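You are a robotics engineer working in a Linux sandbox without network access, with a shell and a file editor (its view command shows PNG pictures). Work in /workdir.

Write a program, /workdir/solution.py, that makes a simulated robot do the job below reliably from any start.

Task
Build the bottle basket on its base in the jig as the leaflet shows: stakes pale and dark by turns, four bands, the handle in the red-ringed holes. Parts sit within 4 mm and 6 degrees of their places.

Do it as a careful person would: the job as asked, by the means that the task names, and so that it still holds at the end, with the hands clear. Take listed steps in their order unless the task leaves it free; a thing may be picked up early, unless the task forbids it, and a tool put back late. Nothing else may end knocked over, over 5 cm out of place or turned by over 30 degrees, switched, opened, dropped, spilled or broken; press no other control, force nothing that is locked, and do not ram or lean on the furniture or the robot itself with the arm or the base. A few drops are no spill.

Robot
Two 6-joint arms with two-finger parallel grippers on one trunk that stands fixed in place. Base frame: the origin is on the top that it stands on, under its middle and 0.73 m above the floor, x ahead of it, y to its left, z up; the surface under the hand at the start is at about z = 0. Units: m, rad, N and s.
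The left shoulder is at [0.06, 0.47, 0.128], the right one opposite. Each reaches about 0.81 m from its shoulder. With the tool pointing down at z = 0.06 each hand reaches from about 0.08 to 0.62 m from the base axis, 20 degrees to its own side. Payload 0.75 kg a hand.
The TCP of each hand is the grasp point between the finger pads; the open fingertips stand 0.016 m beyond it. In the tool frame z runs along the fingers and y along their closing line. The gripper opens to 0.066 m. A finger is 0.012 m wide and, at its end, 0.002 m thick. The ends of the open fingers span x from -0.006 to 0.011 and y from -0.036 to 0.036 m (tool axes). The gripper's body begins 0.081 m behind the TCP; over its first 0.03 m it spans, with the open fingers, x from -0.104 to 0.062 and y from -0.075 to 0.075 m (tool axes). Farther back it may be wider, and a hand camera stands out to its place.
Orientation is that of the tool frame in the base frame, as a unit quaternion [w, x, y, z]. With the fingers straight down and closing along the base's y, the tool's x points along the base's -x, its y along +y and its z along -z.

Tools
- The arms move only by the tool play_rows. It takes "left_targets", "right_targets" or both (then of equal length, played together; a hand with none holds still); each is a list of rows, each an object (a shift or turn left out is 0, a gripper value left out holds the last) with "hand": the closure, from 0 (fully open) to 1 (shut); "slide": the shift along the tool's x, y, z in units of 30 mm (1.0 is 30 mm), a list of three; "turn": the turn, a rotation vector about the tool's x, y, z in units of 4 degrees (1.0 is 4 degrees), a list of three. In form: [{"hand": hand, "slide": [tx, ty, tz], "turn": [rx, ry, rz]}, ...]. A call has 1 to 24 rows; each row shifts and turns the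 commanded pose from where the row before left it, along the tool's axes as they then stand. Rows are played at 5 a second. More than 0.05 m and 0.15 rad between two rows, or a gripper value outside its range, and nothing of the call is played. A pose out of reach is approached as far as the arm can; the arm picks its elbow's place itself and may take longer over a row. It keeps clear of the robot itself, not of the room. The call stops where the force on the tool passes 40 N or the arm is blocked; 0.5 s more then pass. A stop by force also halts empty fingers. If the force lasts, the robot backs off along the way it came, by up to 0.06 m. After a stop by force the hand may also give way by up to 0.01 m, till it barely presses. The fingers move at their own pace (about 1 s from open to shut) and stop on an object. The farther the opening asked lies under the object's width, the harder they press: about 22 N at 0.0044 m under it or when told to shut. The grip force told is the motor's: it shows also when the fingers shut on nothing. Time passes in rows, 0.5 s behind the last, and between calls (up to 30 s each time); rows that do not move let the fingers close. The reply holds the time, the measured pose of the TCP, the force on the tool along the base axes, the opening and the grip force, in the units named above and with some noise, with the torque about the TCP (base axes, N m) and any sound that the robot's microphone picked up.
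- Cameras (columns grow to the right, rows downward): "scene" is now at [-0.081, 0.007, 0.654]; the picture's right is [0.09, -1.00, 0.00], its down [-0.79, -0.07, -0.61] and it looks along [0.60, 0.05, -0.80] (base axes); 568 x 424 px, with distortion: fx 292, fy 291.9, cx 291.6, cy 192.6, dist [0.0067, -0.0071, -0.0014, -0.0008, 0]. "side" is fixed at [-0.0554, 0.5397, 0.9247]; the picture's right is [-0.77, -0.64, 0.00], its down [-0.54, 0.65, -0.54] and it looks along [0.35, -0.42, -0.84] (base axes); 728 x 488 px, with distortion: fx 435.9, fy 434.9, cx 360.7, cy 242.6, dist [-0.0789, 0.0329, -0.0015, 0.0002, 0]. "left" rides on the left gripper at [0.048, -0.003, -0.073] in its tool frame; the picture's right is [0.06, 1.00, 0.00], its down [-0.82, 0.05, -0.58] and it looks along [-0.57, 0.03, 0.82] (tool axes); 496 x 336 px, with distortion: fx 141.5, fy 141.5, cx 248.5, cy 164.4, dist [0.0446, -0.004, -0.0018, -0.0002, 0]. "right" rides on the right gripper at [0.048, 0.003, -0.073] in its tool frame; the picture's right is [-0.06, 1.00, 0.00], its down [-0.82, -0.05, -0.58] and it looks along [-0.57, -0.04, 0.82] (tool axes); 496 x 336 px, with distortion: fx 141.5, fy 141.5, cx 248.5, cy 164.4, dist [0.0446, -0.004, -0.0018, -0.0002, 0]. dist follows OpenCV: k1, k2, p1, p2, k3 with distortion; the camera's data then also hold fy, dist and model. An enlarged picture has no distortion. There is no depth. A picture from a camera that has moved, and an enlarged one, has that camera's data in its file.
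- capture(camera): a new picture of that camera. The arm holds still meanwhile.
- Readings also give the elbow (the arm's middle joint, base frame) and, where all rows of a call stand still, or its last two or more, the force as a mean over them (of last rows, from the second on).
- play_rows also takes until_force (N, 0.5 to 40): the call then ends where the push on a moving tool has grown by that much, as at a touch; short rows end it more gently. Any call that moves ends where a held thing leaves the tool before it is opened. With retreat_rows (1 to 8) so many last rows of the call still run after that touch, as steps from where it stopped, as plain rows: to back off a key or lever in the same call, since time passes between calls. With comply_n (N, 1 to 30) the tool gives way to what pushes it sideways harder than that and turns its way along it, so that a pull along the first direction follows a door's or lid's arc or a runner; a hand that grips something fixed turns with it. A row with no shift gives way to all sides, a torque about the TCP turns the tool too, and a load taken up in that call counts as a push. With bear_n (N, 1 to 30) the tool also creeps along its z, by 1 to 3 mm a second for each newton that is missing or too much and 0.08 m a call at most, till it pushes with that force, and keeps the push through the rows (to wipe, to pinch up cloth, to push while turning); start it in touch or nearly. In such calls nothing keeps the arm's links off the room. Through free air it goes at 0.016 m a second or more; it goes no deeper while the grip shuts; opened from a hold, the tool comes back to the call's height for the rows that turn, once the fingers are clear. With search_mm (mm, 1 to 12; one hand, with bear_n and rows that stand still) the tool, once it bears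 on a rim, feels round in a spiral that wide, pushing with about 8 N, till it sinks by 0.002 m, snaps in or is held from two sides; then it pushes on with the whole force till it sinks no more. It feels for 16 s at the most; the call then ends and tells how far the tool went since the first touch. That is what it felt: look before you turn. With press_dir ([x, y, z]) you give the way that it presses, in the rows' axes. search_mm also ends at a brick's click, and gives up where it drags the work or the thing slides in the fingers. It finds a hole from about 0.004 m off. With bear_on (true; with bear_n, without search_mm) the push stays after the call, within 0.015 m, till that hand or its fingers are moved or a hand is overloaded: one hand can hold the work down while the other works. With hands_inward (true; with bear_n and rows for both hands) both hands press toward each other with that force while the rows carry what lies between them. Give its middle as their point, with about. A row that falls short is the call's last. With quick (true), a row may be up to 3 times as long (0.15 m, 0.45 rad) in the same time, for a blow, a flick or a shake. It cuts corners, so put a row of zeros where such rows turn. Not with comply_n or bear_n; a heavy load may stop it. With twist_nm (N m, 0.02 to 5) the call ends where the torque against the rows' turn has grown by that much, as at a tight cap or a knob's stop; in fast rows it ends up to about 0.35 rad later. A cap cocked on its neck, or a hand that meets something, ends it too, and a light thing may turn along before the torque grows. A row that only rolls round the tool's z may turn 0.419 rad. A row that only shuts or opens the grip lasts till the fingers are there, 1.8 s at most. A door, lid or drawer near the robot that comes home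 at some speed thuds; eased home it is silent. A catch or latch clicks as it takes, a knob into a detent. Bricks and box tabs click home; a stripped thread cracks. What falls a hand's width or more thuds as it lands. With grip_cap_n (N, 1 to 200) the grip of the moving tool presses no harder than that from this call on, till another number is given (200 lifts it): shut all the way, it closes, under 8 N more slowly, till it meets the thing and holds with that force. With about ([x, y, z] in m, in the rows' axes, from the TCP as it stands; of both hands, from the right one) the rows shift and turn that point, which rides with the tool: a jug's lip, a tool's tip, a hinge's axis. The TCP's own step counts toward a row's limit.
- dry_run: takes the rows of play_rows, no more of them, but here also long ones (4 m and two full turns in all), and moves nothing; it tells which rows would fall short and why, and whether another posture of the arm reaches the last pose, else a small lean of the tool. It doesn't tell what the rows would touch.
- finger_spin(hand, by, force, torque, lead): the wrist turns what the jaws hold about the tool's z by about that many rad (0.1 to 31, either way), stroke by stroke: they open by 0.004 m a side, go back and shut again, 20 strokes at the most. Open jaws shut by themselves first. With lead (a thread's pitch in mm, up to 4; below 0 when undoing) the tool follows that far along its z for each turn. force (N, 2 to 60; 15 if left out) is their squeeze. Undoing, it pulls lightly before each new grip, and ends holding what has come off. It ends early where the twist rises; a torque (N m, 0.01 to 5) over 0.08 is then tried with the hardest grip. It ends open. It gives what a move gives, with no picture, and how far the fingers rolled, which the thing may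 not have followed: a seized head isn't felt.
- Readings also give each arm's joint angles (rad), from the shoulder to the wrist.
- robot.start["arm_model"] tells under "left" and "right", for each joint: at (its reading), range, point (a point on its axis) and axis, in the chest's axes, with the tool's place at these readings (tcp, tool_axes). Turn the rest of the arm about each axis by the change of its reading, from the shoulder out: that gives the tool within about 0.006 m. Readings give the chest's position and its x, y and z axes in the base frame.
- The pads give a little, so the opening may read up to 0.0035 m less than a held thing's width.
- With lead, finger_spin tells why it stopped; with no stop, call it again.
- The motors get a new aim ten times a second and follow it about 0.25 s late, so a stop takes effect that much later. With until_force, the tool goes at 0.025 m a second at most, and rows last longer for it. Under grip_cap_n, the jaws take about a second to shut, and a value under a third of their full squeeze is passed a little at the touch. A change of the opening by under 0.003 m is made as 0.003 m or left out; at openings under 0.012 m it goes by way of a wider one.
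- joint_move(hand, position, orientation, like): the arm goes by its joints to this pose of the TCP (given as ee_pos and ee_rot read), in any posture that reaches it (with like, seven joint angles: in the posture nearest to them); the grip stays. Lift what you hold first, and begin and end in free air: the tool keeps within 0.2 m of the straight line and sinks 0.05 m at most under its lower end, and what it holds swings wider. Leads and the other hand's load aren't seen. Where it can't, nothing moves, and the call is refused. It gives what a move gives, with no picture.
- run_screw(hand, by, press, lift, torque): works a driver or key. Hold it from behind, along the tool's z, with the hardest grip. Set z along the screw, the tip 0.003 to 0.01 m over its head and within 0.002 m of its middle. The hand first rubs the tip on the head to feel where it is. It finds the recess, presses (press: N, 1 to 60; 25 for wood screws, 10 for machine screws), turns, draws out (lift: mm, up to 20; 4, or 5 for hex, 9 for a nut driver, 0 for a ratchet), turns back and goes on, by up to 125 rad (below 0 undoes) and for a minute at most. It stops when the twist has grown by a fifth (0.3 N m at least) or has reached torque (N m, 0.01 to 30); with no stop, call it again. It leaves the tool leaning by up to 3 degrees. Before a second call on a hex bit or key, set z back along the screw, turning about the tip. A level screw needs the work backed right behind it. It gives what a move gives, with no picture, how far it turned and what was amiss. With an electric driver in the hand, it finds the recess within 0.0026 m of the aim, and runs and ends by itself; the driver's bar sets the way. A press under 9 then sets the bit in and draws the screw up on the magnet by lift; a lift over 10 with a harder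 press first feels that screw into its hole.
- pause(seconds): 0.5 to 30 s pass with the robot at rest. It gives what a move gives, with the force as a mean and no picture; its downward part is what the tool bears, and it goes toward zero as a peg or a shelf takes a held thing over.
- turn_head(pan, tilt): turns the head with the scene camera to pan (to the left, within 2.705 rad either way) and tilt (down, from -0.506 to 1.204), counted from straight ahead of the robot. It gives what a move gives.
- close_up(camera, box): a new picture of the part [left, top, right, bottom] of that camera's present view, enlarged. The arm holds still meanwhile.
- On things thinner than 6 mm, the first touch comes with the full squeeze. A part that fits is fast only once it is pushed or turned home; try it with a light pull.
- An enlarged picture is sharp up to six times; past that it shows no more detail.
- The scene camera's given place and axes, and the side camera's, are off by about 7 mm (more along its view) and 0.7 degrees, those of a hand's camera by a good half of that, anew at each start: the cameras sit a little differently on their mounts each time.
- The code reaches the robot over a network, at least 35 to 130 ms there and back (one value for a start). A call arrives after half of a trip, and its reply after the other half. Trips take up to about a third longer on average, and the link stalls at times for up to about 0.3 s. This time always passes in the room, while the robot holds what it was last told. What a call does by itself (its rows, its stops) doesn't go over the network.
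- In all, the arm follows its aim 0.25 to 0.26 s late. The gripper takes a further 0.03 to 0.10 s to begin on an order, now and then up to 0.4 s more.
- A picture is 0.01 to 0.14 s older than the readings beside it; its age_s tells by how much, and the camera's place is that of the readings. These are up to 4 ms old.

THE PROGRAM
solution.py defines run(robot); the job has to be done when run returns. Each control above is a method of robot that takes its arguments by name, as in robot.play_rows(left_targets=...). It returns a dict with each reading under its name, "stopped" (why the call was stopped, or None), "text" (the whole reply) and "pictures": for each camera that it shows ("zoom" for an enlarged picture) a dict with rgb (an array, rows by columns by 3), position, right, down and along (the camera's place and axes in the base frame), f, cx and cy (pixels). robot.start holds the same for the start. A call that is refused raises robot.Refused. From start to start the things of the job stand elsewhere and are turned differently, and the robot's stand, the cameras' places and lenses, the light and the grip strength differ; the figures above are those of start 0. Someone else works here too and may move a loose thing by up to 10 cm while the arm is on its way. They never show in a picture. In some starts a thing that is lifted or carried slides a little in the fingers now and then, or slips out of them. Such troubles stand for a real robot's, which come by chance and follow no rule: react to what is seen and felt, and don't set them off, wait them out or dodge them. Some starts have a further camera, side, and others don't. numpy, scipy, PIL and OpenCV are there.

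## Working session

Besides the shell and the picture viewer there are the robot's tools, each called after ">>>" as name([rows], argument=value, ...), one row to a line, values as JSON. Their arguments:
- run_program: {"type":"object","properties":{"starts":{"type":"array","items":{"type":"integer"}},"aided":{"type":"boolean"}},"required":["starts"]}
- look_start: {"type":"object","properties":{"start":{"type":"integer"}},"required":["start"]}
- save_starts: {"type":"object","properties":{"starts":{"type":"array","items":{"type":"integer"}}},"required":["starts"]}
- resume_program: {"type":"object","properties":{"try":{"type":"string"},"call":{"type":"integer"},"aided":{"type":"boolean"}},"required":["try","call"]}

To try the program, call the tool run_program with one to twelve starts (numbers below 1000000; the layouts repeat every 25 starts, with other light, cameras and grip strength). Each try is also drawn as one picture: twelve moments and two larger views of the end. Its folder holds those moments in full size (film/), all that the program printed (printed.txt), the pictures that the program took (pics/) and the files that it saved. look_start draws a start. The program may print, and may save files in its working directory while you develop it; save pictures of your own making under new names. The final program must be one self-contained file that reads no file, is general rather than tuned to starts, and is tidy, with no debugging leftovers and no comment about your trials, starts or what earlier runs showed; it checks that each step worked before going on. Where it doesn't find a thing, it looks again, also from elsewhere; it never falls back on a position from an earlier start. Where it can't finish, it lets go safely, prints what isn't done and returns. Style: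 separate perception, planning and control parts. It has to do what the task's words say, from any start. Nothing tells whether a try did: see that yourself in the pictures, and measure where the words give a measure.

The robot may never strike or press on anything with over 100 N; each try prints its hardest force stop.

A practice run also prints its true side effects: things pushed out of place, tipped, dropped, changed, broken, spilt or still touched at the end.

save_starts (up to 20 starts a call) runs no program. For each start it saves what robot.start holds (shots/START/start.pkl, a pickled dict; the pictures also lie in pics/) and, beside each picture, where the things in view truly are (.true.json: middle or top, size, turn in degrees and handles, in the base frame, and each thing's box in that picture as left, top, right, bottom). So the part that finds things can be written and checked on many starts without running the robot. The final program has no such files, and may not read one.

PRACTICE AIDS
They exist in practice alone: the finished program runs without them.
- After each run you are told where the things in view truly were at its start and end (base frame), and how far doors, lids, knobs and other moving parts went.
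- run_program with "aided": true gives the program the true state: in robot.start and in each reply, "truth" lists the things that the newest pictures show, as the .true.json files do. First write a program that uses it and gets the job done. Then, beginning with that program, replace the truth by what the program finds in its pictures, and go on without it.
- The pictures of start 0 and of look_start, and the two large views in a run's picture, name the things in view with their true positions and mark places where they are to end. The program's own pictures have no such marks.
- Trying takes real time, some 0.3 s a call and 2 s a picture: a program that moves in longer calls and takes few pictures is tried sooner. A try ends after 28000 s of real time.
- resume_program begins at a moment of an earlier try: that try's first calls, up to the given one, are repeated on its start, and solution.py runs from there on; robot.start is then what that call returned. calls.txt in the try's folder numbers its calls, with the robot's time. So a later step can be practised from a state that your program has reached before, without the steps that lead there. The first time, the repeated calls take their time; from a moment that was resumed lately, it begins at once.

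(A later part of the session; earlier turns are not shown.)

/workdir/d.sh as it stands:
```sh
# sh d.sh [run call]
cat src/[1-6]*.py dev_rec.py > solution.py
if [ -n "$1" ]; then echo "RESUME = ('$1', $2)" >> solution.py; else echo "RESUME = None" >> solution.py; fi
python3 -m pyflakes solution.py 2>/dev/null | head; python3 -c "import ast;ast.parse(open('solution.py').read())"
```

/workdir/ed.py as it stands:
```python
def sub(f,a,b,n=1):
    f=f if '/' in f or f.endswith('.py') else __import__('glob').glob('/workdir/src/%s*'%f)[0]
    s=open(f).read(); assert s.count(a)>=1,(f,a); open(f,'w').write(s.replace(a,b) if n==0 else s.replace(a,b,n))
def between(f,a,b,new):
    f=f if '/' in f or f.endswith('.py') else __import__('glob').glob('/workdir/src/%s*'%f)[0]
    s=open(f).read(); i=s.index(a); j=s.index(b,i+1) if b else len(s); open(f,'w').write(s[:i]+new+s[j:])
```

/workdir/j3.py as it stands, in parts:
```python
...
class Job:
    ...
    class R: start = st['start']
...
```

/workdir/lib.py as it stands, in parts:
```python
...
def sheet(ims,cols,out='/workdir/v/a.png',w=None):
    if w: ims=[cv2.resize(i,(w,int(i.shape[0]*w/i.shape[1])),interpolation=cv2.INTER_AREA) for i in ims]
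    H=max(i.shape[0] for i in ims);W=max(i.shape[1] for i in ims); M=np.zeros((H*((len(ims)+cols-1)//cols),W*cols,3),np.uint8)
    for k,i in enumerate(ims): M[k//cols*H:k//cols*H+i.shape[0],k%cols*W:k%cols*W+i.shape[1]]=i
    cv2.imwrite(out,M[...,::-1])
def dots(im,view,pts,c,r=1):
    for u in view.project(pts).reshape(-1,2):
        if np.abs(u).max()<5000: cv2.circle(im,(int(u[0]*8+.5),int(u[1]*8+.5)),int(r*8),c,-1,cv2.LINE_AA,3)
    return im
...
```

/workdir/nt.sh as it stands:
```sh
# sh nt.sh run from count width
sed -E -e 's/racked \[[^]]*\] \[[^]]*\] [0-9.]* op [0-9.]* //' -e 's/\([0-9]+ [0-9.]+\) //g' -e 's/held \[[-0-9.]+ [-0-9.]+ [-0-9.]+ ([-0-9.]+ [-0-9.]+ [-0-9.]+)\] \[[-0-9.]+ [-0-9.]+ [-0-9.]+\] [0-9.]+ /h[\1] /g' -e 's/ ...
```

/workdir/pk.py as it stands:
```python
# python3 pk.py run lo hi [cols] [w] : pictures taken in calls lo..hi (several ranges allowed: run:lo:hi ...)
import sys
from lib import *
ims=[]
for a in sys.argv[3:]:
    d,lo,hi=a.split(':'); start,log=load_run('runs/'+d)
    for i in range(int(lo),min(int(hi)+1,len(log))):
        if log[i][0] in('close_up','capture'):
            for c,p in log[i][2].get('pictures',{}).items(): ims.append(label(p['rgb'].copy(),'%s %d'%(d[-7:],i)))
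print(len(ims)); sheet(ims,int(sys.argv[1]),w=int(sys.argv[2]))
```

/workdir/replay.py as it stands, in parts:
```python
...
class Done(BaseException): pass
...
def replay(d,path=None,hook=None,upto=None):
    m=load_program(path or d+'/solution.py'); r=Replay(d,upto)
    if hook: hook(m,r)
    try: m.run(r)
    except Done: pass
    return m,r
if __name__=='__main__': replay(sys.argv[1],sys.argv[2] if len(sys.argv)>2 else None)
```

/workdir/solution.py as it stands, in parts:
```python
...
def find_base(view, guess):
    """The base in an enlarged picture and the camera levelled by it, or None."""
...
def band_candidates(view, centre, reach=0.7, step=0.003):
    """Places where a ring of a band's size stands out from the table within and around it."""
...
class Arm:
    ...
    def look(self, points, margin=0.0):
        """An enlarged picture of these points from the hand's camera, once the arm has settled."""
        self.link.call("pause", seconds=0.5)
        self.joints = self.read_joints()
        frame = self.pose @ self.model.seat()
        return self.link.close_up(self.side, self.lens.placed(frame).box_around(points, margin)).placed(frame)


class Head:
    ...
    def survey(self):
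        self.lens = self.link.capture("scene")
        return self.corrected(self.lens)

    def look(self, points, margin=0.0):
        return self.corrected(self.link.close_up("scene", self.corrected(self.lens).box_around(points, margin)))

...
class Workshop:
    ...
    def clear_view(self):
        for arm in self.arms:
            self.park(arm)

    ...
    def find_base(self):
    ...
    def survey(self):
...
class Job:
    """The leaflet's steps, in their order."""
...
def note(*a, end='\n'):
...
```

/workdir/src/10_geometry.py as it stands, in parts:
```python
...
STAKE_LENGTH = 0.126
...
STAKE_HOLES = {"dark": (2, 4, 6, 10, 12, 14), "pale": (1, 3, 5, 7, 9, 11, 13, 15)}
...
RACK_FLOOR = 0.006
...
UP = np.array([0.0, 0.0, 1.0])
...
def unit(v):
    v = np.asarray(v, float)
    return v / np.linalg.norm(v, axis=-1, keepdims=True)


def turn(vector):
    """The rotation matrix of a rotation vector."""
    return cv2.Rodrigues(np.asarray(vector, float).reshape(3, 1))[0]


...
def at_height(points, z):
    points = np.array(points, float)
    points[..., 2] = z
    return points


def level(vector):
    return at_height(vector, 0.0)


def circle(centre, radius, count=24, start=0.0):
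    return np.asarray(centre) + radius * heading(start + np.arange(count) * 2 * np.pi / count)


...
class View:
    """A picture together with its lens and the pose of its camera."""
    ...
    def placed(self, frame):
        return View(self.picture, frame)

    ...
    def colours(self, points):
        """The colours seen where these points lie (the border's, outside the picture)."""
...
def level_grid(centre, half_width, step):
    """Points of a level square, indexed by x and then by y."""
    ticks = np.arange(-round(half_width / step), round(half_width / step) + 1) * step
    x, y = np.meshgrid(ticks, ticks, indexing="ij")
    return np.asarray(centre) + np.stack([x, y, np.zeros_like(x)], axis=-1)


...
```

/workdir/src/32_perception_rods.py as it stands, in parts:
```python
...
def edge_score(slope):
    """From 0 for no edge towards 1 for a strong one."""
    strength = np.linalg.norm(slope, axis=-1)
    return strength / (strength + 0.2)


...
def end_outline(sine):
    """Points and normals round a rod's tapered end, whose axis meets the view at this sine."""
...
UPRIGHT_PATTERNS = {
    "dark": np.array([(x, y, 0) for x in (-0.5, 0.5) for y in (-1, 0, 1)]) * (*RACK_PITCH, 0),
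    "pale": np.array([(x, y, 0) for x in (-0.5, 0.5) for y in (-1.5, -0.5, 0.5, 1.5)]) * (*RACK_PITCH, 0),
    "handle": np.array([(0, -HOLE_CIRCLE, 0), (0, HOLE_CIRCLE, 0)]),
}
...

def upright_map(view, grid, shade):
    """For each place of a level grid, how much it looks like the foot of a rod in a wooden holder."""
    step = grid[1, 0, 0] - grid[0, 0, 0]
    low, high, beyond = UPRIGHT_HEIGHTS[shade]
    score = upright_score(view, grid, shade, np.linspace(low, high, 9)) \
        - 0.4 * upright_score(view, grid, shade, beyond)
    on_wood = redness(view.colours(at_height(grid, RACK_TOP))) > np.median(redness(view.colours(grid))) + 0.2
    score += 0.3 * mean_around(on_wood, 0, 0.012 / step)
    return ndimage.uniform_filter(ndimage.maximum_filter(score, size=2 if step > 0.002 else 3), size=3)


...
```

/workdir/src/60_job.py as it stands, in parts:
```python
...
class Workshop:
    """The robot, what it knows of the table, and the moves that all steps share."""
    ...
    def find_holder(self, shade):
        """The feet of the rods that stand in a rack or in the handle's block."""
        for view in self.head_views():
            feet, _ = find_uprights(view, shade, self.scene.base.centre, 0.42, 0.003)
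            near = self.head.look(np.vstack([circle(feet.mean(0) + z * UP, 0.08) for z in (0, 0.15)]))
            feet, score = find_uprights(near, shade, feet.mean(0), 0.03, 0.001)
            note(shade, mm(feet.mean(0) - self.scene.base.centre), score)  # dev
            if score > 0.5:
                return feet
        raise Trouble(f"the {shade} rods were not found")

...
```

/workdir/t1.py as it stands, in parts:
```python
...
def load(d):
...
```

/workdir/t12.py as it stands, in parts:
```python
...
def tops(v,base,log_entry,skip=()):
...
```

```bash
cd /workdir && head -4 runs/036_start51/notes.txt | cut -c1-200; grep -o "pale [0-9]* racked [^o]*" runs/036_start51/notes.txt | cut -c1-150 | head -9; grep -h "^pale \[" runs/036*/notes.txt | tr '\n' ' '; grep -h "top band" runs/036*/notes.txt | tr '\n' ' '; cat > q44.py <<'E'
import sys,io,contextlib
from replay import *
def one(d):
    out=[]
    def hook(m,r):
        om=m.find_uprights
        def mu(view,shade,centre,reach,step):
            res=om(view,shade,centre,reach,step)
            out.append(dict(shade=shade,pic=view.picture,cam=view.frame,centre=centre,res=res,reach=reach,step=step,base=job[0].scene.base.centre,truth=r.start.get('truth'),call=len(r.log)))
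            if shade=='handle' and step<0.002: raise Done()
            return res
        m.find_uprights=mu
        ow=m.Workshop.__init__
        def wi(s,robot): ow(s,robot); job.append(s)
        m.Workshop.__init__=wi
    job=[]
    with contextlib.redirect_stdout(io.StringIO()): replay(d,hook=hook)
    pickle.dump(out,open('v/hk_%s.pkl'%d.split('/')[-1],'wb')); return len(out)
if __name__=='__main__':
    from multiprocessing import Pool
    print(Pool(2).map(one,sys.argv[1:],1))
E
OMP_NUM_THREADS=1 python3 q44.py runs/036_start* runs/031_start* runs/021_start*; python3 - <<'E'
from lib import *
ims=[]
for d in pickle.load(open('v/hk_036_start51.pkl','rb')):
    if d['shade']=='pale':
        v=View(d['pic']).placed(d['cam']); im=d['pic']['rgb'].copy()
        for z in (0.024,0.06,0.09,0.132): dots(im,v,at_height(d['res'][0],z),(255,0,0),1 if d['step']>0.002 else 2)
        ims.append(im); print(d['res'])
sheet(ims,2,w=800)
E
```

```text
Base(centre=array([ 0.349, -0.049,  0.026]), angle=1.5707963267948966) (array([-0.1 , -0.67,  0.  ]), array([0.77, 0.58, 0.  ]))
dark [62.0 -185.0 -26.0] 1.00
pale [100.0 203.0 -26.0] 0.68
handle [41.0 -347.0 -26.0] 1.29
pale 9 racked [10.0 12.3 0.4] [0.43 0.54] 1.76 
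pale 11 racked [0.9 0.7 0.1] [0.48 0.75] 0.33 
pale 7 racked [12.0 7.0 0.0] [-0.09 -0.06] 0.00 racked [0.0 0.0 0.0] [-0.09 -0.00] 0.00 racked [14.0 1.2 0.2] [-0.02 0.32] 0.61 TROUBLE 401 a pale sta
pale 7 racked [-6.0 0.0 0.0] [0.17 0.09] 0.00 racked [12.0 -7.0 0.0] [0.19 0.25] 0.00 racked [0.0 0.0 0.0] [0.22 0.16] 0.00 TROUBLE 412 a pale stake c
pale 7 racked [-0.9 -4.8 -0.4] [0.47 0.57] 2.44 
pale 13 racked [6.0 7.0 0.0] [0.01 0.14] 0.00 racked [6.0 0.0 0.0] [0.00 0.16] 0.00 racked [6.0 7.0 0.0] [0.05 0.22] 0.00 TROUBLE 451 a pale stake c
pale 13 racked [-8.5 -8.3 0.2] [0.52 0.59] 1.01 
pale 5 racked [12.0 -7.0 0.0] [0.22 0.28] 0.00 racked [12.1 1.0 0.0] [0.21 0.32] 0.25 racked [6.0 0.0 0.0] [0.09 0.19] 0.00 TROUBLE 498 a pale stake c
pale 5 racked [12.0 7.0 0.0] [-0.07 0.01] 0.00 racked [6.0 0.0 0.0] [-0.12 0.16] 0.00 racked [10.8 0.8 -0.1] [-0.01 0.31] 0.38 TROUBLE 509 a pale stak
pale [67.0 200.0 -26.0] 0.69 pale [70.0 201.0 -26.0] 0.77 pale [71.0 202.0 -26.0] 0.77 pale [70.0 202.0 -26.0] 0.79 pale [100.0 203.0 -26.0] 0.68 pale [70.0 200.0 -26.0] 0.67 pale [69.0 201.0 -26.0] 0.77 pale [70.0 202.0 -26.0] 0.80 pale [71.0 203.0 -26.0] 0.76 pale [71.0 202.0 -26.0] 0.77 pale [71.0 203.0 -26.0] 0.76 pale [71.0 203.0 -26.0] 0.79 top band [-1.1 -1.3] top band [-1.0 -0.9] top band [-2.1 -0.3] top band [-1.1 -1.9] top band [0.4 -1.0] top band [0.3 1.1] top band [-0.7 -0.6] top band [-0.5 -1.0] top band [-1.2 -1.3] top band [-0.9 -0.5] top band [0.9 0.7] [6, 6, 6, 6, 6, 6, 6, 6, 6, 6, 6, 6, 6, 6, 6, 6, 6, 6, 6, 6, 6, 6, 6, 6, 6, 6, 6, 6, 6, 6, 6, 6, 6, 6]
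(array([[0.401, 0.104, 0.   ],
       [0.401, 0.138, 0.   ],
       [0.401, 0.172, 0.   ],
       [0.401, 0.206, 0.   ],
       [0.441, 0.104, 0.   ],
       [0.441, 0.138, 0.   ],
       [0.441, 0.172, 0.   ],
       [0.441, 0.206, 0.   ]]), np.float32(0.7603372))
(array([[0.44  , 0.1   , 0.    ],
       [0.433 , 0.1332, 0.    ],
       [0.4259, 0.1665, 0.    ],
       [0.4188, 0.1997, 0.    ],
       [0.4792, 0.1083, 0.    ],
       [0.4721, 0.1415, 0.    ],
       [0.465 , 0.1748, 0.    ],
       [0.458 , 0.208 , 0.    ]]), np.float32(0.6780702))
```

View /workdir/v/a.png

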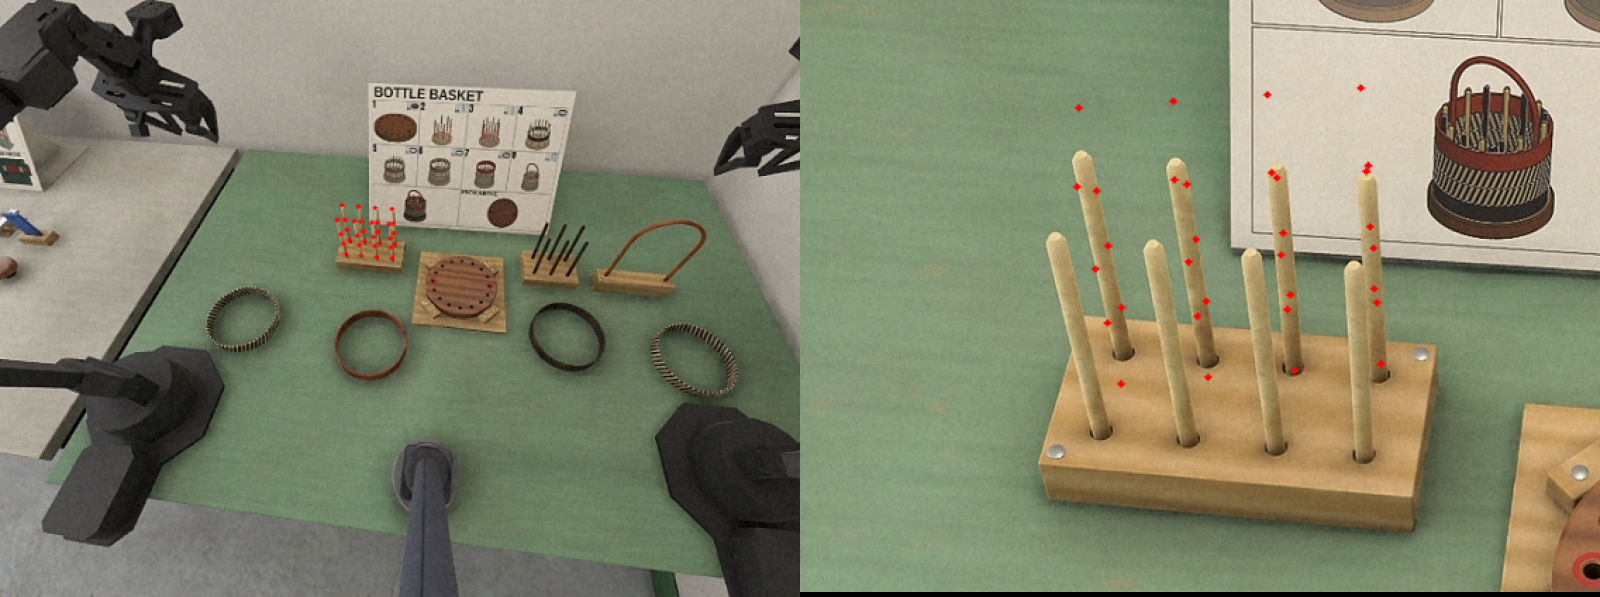

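```bash
cd /workdir && python3 - <<'E'
from ed import *
sub('32',"def upright_map(view, grid, shade):",'''def top_score(view, tops):
    """For each of these neighbouring points, how clearly the outline of a stake's top shows there."""
    ray = unit(tops.mean((0, 1)) - view.eye)
    across = unit(np.cross(UP, ray))
    along = np.cross(ray, across)
    points, normals = (rows[4:-4:2] @ np.array([along, across]) for rows in end_outline(UP @ along))
    inner, outer = (np.log([view.colours(tops + p) + 12 for p in points + by * normals]) for by in (-0.0008, 0.0008))
    return edge_score((outer - inner) / 1.6).mean(0)


def upright_map(view, grid, shade):''')
sub('32',"""    return ndimage.uniform_filter(ndimage.maximum_filter(score""","""    if shade in STAKE_HOLES and step < 0.002:
        score += W[0] * top_score(view, at_height(grid, RACK_FLOOR + STAKE_LENGTH))
    return ndimage.uniform_filter(ndimage.maximum_filter(score""")
E
cat > q45.py <<'E'
from lib import *
import lib
def totals(view,shade,centre,reach,step):
    pattern, centre = UPRIGHT_PATTERNS[shade], level(centre)
    grid = level_grid(centre, reach + np.linalg.norm(pattern, axis=1).max(), step)
    score, within = upright_map(view, grid, shade), np.abs(grid - centre).max(-1) <= reach
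    A=np.arange(-90,90,3)
    T=np.array([within * sum(ndimage.shift(score, -np.round(o[:2] / step), order=0) for o in pattern @ turn(a * UP).T) for a in np.radians(A)])/len(pattern)
    return A,grid,T
def one(fn):
    out=[]
    for d in pickle.load(open(fn,'rb')):
        if d['shade']=='handle': continue
        v=View(d['pic']).placed(d['cam']); true=level(d['base'])+{'dark':(0.065,-0.185,0),'pale':(0.065,0.2,0)}[d['shade']]
        A,g,T=totals(v,d['shade'],d['centre'],d['reach'] if d['step']>0.002 else 0.045,d['step'])
        good=(np.abs(A)<=6)[:,None,None]&(np.linalg.norm(g-true,axis=-1)<0.013)
        bad=(np.abs(A)>12)[:,None,None]|(np.linalg.norm(g-true,axis=-1)>0.02)
        k=np.unravel_index((T*good).argmax(),T.shape)
        out.append((d['shade']=='pale',d['step']<0.002,T[k],T[k]-T[bad].max(),A[k[0]],*(1e3*(g[k[1:]]-true)[:2])))
    return out
from multiprocessing import Pool
for w in map(float,sys.argv[1:]):
    lib.W=[w]; R=np.vstack(Pool(2).map(one,sorted(glob.glob('v/hk_*')),1))
    for p in (0,1):
        for f in (0,1):
            r=R[(R[:,0]==p)&(R[:,1]==f)]; print(w,'pale' if p else 'dark','fine' if f else 'wide','score min %.2f'%r[:,2].min(),'margins',np.sort(r[:,3])[[0,1,2,5,17]].round(2),'ang',np.abs(r[:,4]).max(),'err',r[:,5:].mean(0).round(1),r[:,5:].std(0).round(1))
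E
time OMP_NUM_THREADS=1 python3 q45.py 0 2
```

```text
0.0 dark wide score min 1.09 margins [0.24 0.24 0.25 0.26 0.28] ang 3.0 err [0.6 2.3] [1.2 0.9]
0.0 dark fine score min 1.09 margins [0.27 0.27 0.28 0.28 0.29] ang 6.0 err [-2.2 -0.1] [1.4 0.7]
0.0 pale wide score min 0.65 margins [0.05 0.05 0.06 0.06 0.08] ang 0.0 err [7.7 5.1] [1.9 1.4]
0.0 pale fine score min 0.80 margins [0.04 0.05 0.05 0.09 0.13] ang 3.0 err [5.1 1.9] [1.  0.9]
2.0 dark wide score min 1.09 margins [0.24 0.24 0.25 0.26 0.28] ang 3.0 err [0.6 2.3] [1.2 0.9]
2.0 dark fine score min 2.58 margins [0.52 0.53 0.54 0.66 0.76] ang 0.0 err [-0.7  0. ] [0.5 0. ]
2.0 pale wide score min 0.65 margins [0.05 0.05 0.06 0.06 0.08] ang 0.0 err [7.7 5.1] [1.9 1.4]
2.0 pale fine score min 1.80 margins [0.19 0.22 0.28 0.31 0.44] ang 0.0 err [0.9 0. ] [0.3 0. ]
real	0m40.932s
user	1m19.677s
sys	0m1.269s
```

```bash
cd /workdir && OMP_NUM_THREADS=1 python3 q45.py 4 | grep fine; sed 's/>0.02)/>0.06)/; s/(np.abs(A)>12)\[:,None,None\]|/(np.abs(A)>100)[:,None,None]|/; s/else 0.045/else 0.07/' q45.py > q46.py; OMP_NUM_THREADS=1 python3 q46.py 4
```

```text
4.0 dark fine score min 4.03 margins [0.74 0.75 0.75 0.9  1.12] ang 0.0 err [-0.6  0. ] [0.5 0. ]
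4.0 pale fine score min 2.85 margins [0.23 0.28 0.32 0.41 0.65] ang 0.0 err [0.9 0. ] [0.3 0. ]
4.0 dark wide score min 1.09 margins [0.3  0.32 0.33 0.37 0.43] ang 3.0 err [0.6 2.3] [1.2 0.9]
4.0 dark fine score min 4.03 margins [1.47 1.59 1.61 1.69 1.84] ang 0.0 err [-0.6  0. ] [0.5 0. ]
4.0 pale wide score min 0.65 margins [0.11 0.15 0.18 0.2  0.25] ang 0.0 err [7.7 5.1] [1.9 1.4]
4.0 pale fine score min 3.01 margins [0.72 0.75 0.78 0.89 1.29] ang 0.0 err [0.9 0. ] [0.3 0. ]
```

```bash
cd /workdir && python3 - <<'E'
from ed import *
sub('32',"W[0] * top_score","3 * top_score")
sub('60',"circle(feet.mean(0) + z * UP, 0.08) for z in (0, 0.15)","circle(feet.mean(0) + z * UP, 0.09) for z in (0, 0.15)")
sub('60',"feet.mean(0), 0.03, 0.001)","feet.mean(0), 0.05, 0.001)")
sub('60',"""            if score > 0.5:
                return feet""","""            if score > 0.9:
                return feet""")
E
for d in runs/036_start{44,52,41,58}; do grep -E "^check" $d/notes.txt | awk '{printf "%s ", $6}'; echo; done; sh nt.sh 036_start58 "dark 14" 60 250 | grep -B1 -A1 MISS | cut -c1-250
```

```text
-8.3 -8.6 -8.6 -6.9 -8.6 -6.4 -6.2 -8.7 3.4 
-8.2 6.6 -5.0 9.5 -5.6 0.5 
-8.7 -8.7 -8.7 8.9 1.0 
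-7.3 -8.7 9.2 -4.4 
80 dark 14 h[1.4 -0.4 -0.5] lu 107 [-0.3 -0.6 8.1] [2.0 -0.5 0.6] back [2.0 -0.5 0.6] MISS
    h[-0.0 -0.3 0.0] lu 122 [-0.9 0.6 3.4] [1.1 2.2 1.0] [2.0 0.9 -0.9] back [2.0 0.9 -0.9] MISS
    h[-0.4 -0.1 0.6] lu 143 [-1.1 1.1 6.7] [-0.2 1.6 -1.2] [1.1 1.2 -2.8] back [1.2 1.2 -2.8] MISS
    h[0.7 -0.0 -0.9] lu 159 [-0.9 0.2 4.6] [0.9 -0.2 1.0] [0.5 -0.3 -6.6] [0.6 0.1 -8.7] slid [-0.0] 
--
197 dark 2 h[2.5 -0.0 0.2] h[2.2 0.0 0.7] lu 222 [-0.5 0.1 5.1] [-2.0 0.4 -8.6] slid [-0.3] 
227 dark 10 h[2.4 0.2 -0.4] h[2.6 0.3 -0.5] lu 257 [-1.2 -0.1 4.7] [1.7 -0.2 0.4] back [1.7 -0.2 0.4] MISS
    h[0.1 0.1 0.0] lu 277 [-0.4 0.9 7.4] [1.8 0.8 -0.3] [6.0 0.7 -0.9] back [6.0 0.7 -0.7] MISS
    h[-7.0 0.1 0.4] h[-7.1 0.1 0.4] lu 291 [-0.5 -0.3 4.6] [-1.0 -0.6 -1.6] [-0.2 -0.7 -4.4] [-0.1 -0.6 -7.8] slid [0.63] 
298 dark 4 h[2.5 0.4 -1.2] h[2.3 0.6 -1.1] lu 323 [-1.0 -0.8 7.0] [-0.0 1.1 -1.7] [0.9 1.1 -3.9] back [0.9 1.1 -3.8] MISS
    h[-0.3 -0.4 -0.0] lu 334 [-0.5 0.6 5.6] [-0.2 0.0 -2.4] [-0.5 -0.2 -7.3] slid [-0.3] 
--
375 pale 9 h[1.4 0.3 0.2] lu 412 [-0.3 -0.8 7.0] [-0.4 -0.5 -2.5] [-0.5 0.6 -8.1] slid [-0.0] 
418 pale 11 h[0.2 -0.5 -0.1] h[1.7 -0.3 0.1] lu 458 [-1.5 0.8 4.6] [0.4 -0.7 -0.4] [2.4 -0.9 -0.6] back [2.4 -0.9 -0.5] MISS
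    h[-3.6 -0.1 -0.3] h[-0.0 0.0 0.2] h[0.0 0.5 0.4] h[0.0 -0.0 0.1] h[-3.4 0.1 -0.1] lu 486 [-0.0 0.1 5.1] [0.5 0.9 -1.1] [0.3 0.5 -6.7] slid [0.65] 
```

View /workdir/runs/036_start58/film.png

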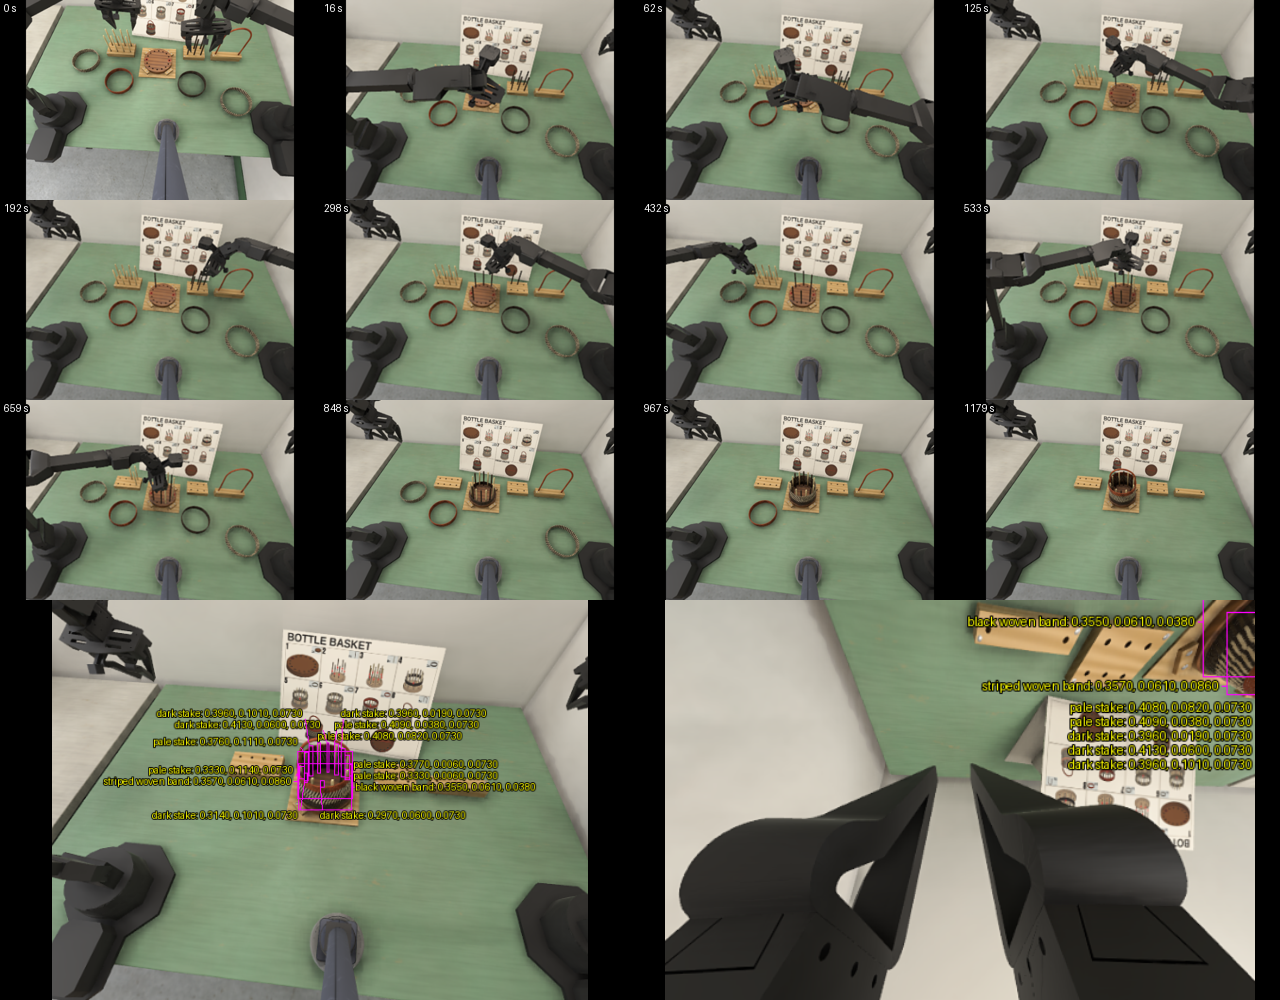

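```bash
cd /workdir && cat > q47.py <<'E'
import re,glob,sys,numpy as np
T=''.join(open(f).read() for p in sys.argv[1:] for f in glob.glob('runs/%s*/notes.txt'%p))
def show(n,v): v=np.sort(np.array(v,float),axis=0); print(n,len(v),'low',v[:4].T.tolist(),'median',np.median(v,0),'high',v[-2:].T.tolist())
N=r'(-?[\d.]+)'
show('seated',re.findall(r'seated \[[^]]*\] '+N,T))
show('lying',re.findall(r'lying \[[^]]*\] '+N,T))
show('bandheld',re.findall(r'held \[[^]]*\] \[[^]]*\] '+N+r' \[[^]]*\] \[[^]]*\] '+N,T))
show('racked',re.findall(r'racked \[[^]]*\] \[%s %s\] %s op'%(N,N,N),T))
show('stakeheld',re.findall(r'held \[[^]]*\] \[%s %s %s\] %s (?:lu|AGAIN)'%(N,N,N,N),T))
show('slid',re.findall(r'slid \[%s\] \[%s\]'%(N,N),T))
show('standing',re.findall(r'standing \[[^]]*\] \[%s %s %s %s\] %s'%((N,)*5),T))
show('hheld',re.findall(r'held \[[^]]*\] \[%s %s %s %s %s %s %s\] %s'%((N,)*8),T))
show('hseen',re.findall(r'seen \[%s %s\] \[%s %s\]'%((N,)*4),T))
show('check',re.findall(r'check \[[^]]*\] \[%s %s %s\] %s'%((N,)*4),T))
show('op',re.findall(r' op %s'%N,T))
print('UNSEEN',T.count('UNSEEN'),'NONUDGE',T.count('NONUDGE'),'CAUGHT',T.count('CAUGHT'))
from collections import Counter
print(Counter(len(re.findall('AGAIN',s)) for s in re.split(r'lu \d+|let go|\n',T) if 'held' in s))
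E
python3 q47.py 034 036; grep -h -A8 "handle standing" runs/036_start5[258]/notes.txt | grep ledge | cut -c1-330 | head -12
```

```text
seated 80 low [0.52, 0.54, 0.58, 0.58] median 0.61 high [0.67, 0.67]
lying 67 low [0.5, 0.53, 0.56, 0.57] median 0.64 high [0.72, 0.73]
bandheld 191 low [[0.65, 0.65, 0.66, 0.66], [0.0, 0.0, 0.0, 0.0]] median [0.74 0.64] high [[0.81, 0.81], [0.77, 0.77]]
racked 248 low [[0.34, 0.37, 0.39, 0.39], [0.32, 0.46, 0.46, 0.47], [0.07, 0.08, 0.1, 0.13]] median [0.54  0.65  0.785] high [[0.82, 0.82], [0.8, 0.81], [2.68, 2.99]]
stakeheld 425 low [[0.42, 0.44, 0.45, 0.46], [0.33, 0.35, 0.36, 0.37], [0.23, 0.29, 0.29, 0.3], [0.06, 0.18, 0.19, 0.25]] median [0.63 0.65 0.6  0.77] high [[0.77, 0.78], [0.79, 0.81], [0.74, 0.74], [2.79, 2.81]]
slid 247 low [[-2.6, -1.8, -1.7, -1.6], [0.29, 0.42, 0.42, 0.43]] median [0.   0.62] high [[0.6, 0.6], [0.75, 0.76]]
standing 16 low [[0.56, 0.59, 0.6, 0.62], [0.52, 0.57, 0.57, 0.57], [0.56, 0.56, 0.57, 0.6], [0.37, 0.37, 0.4, 0.44], [1.57, 1.58, 1.71, 1.97]] median [0.655 0.64  0.63  0.465 2.475] high [[0.69, 0.71], [0.7, 0.71], [0.68, 0.69], [0.57, 0.59], [3.28, 3.33]]
hheld 51 low [[0.55, 0.55, 0.56, 0.57], [0.56, 0.58, 0.6, 0.62], [0.54, 0.57, 0.57, 0.6], [0.5, 0.51, 0.52, 0.53], [0.0, 0.0, 0.59, 0.62], [0.55, 0.57, 0.59, 0.6], [0.36, 0.39, 0.43, 0.44], [0.85, 0.9, 1.16, 1.2]] median [0.65 0.69 0.69 0.56 0.66 0.64 0.56 1.7 ] high [[0.73, 0.74], [0.75, 0.78], [0.78, 0.79], [0.6, 0.61], [0.7, 0.72], [0.72, 0.75], [0.7, 0.71], [3.07, 3.09]]
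hseen 84 low [[-11.9, -11.8, -11.5, -11.0], [-13.1, -12.1, -11.8, -11.2], [0.46, 0.47, 0.49, 0.5], [0.54, 0.55, 0.57, 0.58]] median [-8.4   -8.35   0.565  0.64 ] high [[-5.8, -5.8], [-5.2, -5.1], [0.63, 0.63], [0.69, 0.7]]
check 66 low [[0.5, 0.51, 0.51, 0.53], [0.56, 0.57, 0.57, 0.58], [0.48, 0.48, 0.49, 0.49], [0.51, 0.57, 0.6, 0.75]] median [0.605 0.655 0.55  1.355] high [[0.66, 0.66], [0.7, 0.71], [0.59, 0.6], [1.85, 2.18]]
op 331 low [0.0, 0.0, 0.0, 0.0] median 5.6 high [6.1, 6.1]
UNSEEN 0 NONUDGE 3 CAUGHT 0
Counter({1: 230, 0: 113, 2: 3, 4: 1})
    ledge lu 800 [-0.3 -0.2 6.1 -0.3 -0.2 6.2] [-0.7 0.8 -4.7 -0.7 0.5 -4.9] [-0.2 1.3 -9.2 -0.2 1.2 -9.2] seen [-9.4 -9.6] [0.58 0.63] 
    ledge lu 808 [-0.4 -0.5 5.5 -0.4 -0.9 5.9] [-0.0 -0.6 -1.1 -0.0 -1.2 -0.6] [-0.0 0.3 -7.1 -0.0 0.2 -6.7] seen [-7.1 -6.6] [0.55 0.60] 
    ledge lu 816 [-0.7 -0.1 4.4 -0.7 -0.4 4.2] [-0.5 0.7 -4.6 -0.5 0.5 -4.7] [0.4 0.4 -8.8 0.4 0.6 -8.9] seen [-8.7 -8.6] [0.51 0.63] 
    ledge lu 824 [0.3 0.7 5.6 0.3 0.9 6.0] [0.7 0.8 -2.4 0.7 1.4 -1.5] [-0.1 1.3 -7.7 -0.1 1.7 -7.0] seen [-7.6 -6.8] [0.51 0.64] 
    ledge lu 832 [-0.4 -0.5 5.6 -0.4 -0.7 5.8] [0.1 0.4 -3.4 0.1 0.1 -2.9] [0.2 0.5 -7.8 0.2 0.2 -7.2] seen [-7.4 -6.6] [0.51 0.65] 
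    ledge lu 869 [-0.9 -0.3 3.2 -0.9 -0.7 3.1] [-0.5 -0.1 -4.1 -0.5 -0.3 -4.3] [-0.2 -0.3 -8.9 -0.2 -0.5 -8.8] seen [-9.0 -9.0] [0.57 0.63] 
    ledge lu 877 [-0.6 -0.2 5.4 -0.5 -0.3 5.1] [-1.4 -0.2 -5.6 -1.4 -0.5 -6.1] [-1.8 -0.2 -10.3 -1.8 -0.8 -10.8] seen [-10.5 -11.2] [0.60 0.63] 
    ledge lu 895 [-0.7 0.5 5.0 -0.7 0.2 5.3] [0.1 -0.1 -3.6 0.1 -0.8 -2.9] [0.7 0.6 -5.4 0.7 0.0 -4.5] [-1.5 -1.9 -11.4 -1.5 -2.4 -11.3] seen [-11.8 -12.1] [0.60 0.64] 
    ledge lu 909 [-1.8 0.5 4.7 -1.8 0.8 4.3] [-1.4 0.4 -1.8 -1.4 -0.3 -1.8] [-0.4 1.3 -6.7 -0.4 0.9 -6.2] seen [-7.2 -7.1] [0.61 0.61] 
    ledge lu 917 [-0.7 0.4 5.6 -0.7 0.5 5.9] [-0.2 0.1 -4.5 -0.2 -0.0 -4.3] [0.1 0.0 -8.7 0.1 -0.1 -8.5] seen [-8.8 -8.6] [0.58 0.67] 
    ledge lu 959 [-1.6 1.0 1.9 -1.6 0.9 1.7] [-0.9 1.1 -2.4 -0.9 1.1 -2.4] [-1.0 0.5 -8.3 -1.0 0.5 -8.1] seen [-8.4 -8.2] [0.56 0.62] 
    ledge lu 967 [-0.7 -0.6 6.4 -0.7 -0.6 6.3] [-0.1 0.5 -6.5 -0.1 0.5 -6.9] seen [-6.6 -7.1] [0.60 0.61] 
```

```bash
cd /workdir && ls runs | head -20 | tr '\n' ' '; ls runs/001*/pics | head -20; ls v | grep -v pkl | tr '\n' ' '; python3 - <<'E'
import json,glob
for f in sorted(glob.glob('shots/0/pics/*.true.json')):
    d=json.load(open(f)); print(f,type(d), [t['name'] for t in (d if isinstance(d,list) else d.get('things',d))][12:] )
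E
```

```text
002_start0 003_start0 004_start0 005_start0 006_start0 007_start0 008_start1 008_start16 008_start3 008_start6 009_start0 009_start3 010_start3 011_start0 012_start0 013_start0 013_start1 014_start1 015_start1 016_start1 a.png b.png m0.png m1.png shots/0/pics/000_left.true.json <class 'dict'> ['dark stake', 'dark stake', 'black woven band', 'striped woven band']
shots/0/pics/000_right.true.json <class 'dict'> ['dark stake', 'dark stake', 'black woven band', 'striped woven band']
shots/0/pics/000_scene.true.json <class 'dict'> ['dark stake', 'dark stake', 'black woven band', 'striped woven band']
shots/0/pics/000_side.true.json <class 'dict'> ['dark stake', 'dark stake', 'black woven band', 'striped woven band']ls: cannot access 'runs/001*/pics': No such file or directory
```

```bash
cd /workdir && cat > exp.py <<'E'

def _exp(robot):
    job = Job(robot); shop = job.shop; link = shop.link
    shop.clear_view(); shop.find_base(); c = shop.scene.base.centre
    for y in (0.1, 0.0, -0.1):
        shop.head.look(np.array([c + (0.2, y + 0.06, 0.0), c + (0.24, y - 0.06, 0.2)]), 0.0)
    for middle, score in band_candidates(shop.head.survey(), c - (0.1, 0, 0)):
        if score > 0.6: shop.head.look(circle(middle, 0.08)); note(middle)
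_run = _exp
E
sh d.sh; cat exp.py >> solution.py
```

```text
(no output)
```

>>> run_program(starts=[3], aided=true)

```text
start 3: the program ran to its end; ended at 7 s after 14 calls; force stops 0; side effects: none; picture: runs/037_start3/film.png
truly, at the start (base frame, m): pale stake middle [0.4, 0.311, 0.069], turned -90.0 degrees; pale stake middle [0.44, 0.311, 0.069], turned -90.0 degrees; pale stake middle [0.4, 0.277, 0.069], turned -90.0 degrees; pale stake middle [0.44, 0.277, 0.069], turned -90.0 degrees; pale stake middle [0.4, 0.243, 0.069], turned -90.0 degrees; pale stake middle [0.441, 0.242, 0.069], turned -90.0 degrees; pale stake middle [0.399, 0.208, 0.069], turned -90.0 degrees; pale stake middle [0.44, 0.209, 0.069], turned -90.0 degrees; dark stake middle [0.4, -0.091, 0.069], turned -90.0 degrees; dark stake middle [0.44, -0.091, 0.069], turned -90.0 degrees; dark stake middle [0.4, -0.125, 0.069], turned -90.0 degrees; dark stake middle [0.44, -0.125, 0.069], turned -90.0 degrees; dark stake middle [0.4, -0.159, 0.069], turned -90.0 degrees; dark stake middle [0.44, -0.159, 0.069], turned -90.0 degrees; black woven band middle [0.147, -0.041, 0.012], turned -74.0 degrees; striped woven band middle [0.242, 0.463, 0.012], turned 166.0 degrees
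truly, at the end (base frame, m): pale stake middle [0.4, 0.311, 0.069], turned -90.0 degrees; pale stake middle [0.44, 0.311, 0.069], turned -90.0 degrees; pale stake middle [0.4, 0.277, 0.069], turned -90.0 degrees; pale stake middle [0.44, 0.277, 0.069], turned -90.0 degrees; pale stake middle [0.4, 0.243, 0.069], turned -90.0 degrees; pale stake middle [0.441, 0.242, 0.069], turned -90.0 degrees; pale stake middle [0.399, 0.208, 0.069], turned -90.0 degrees; pale stake middle [0.44, 0.209, 0.069], turned -90.0 degrees; dark stake middle [0.4, -0.091, 0.069], turned -90.0 degrees; dark stake middle [0.44, -0.091, 0.069], turned -90.0 degrees; dark stake middle [0.4, -0.125, 0.069], turned -90.0 degrees; dark stake middle [0.44, -0.125, 0.069], turned -90.0 degrees; dark stake middle [0.4, -0.159, 0.069], turned -90.0 degrees; dark stake middle [0.44, -0.159, 0.069], turned -90.0 degrees; black woven band middle [0.147, -0.041, 0.012], turned -74.0 degrees; striped woven band middle [0.242, 0.463, 0.012], turned 166.0 degrees

 calls 14
```

```bash
cd /workdir && python3 pk.py 4 500 037_start3:6:14; cat runs/037_start3/notes.txt
```

```text
8
[0.26 0.28 0.00]
[0.23 -0.27 0.00]
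[0.16 -0.03 0.00]
[0.26 0.47 0.00]
```

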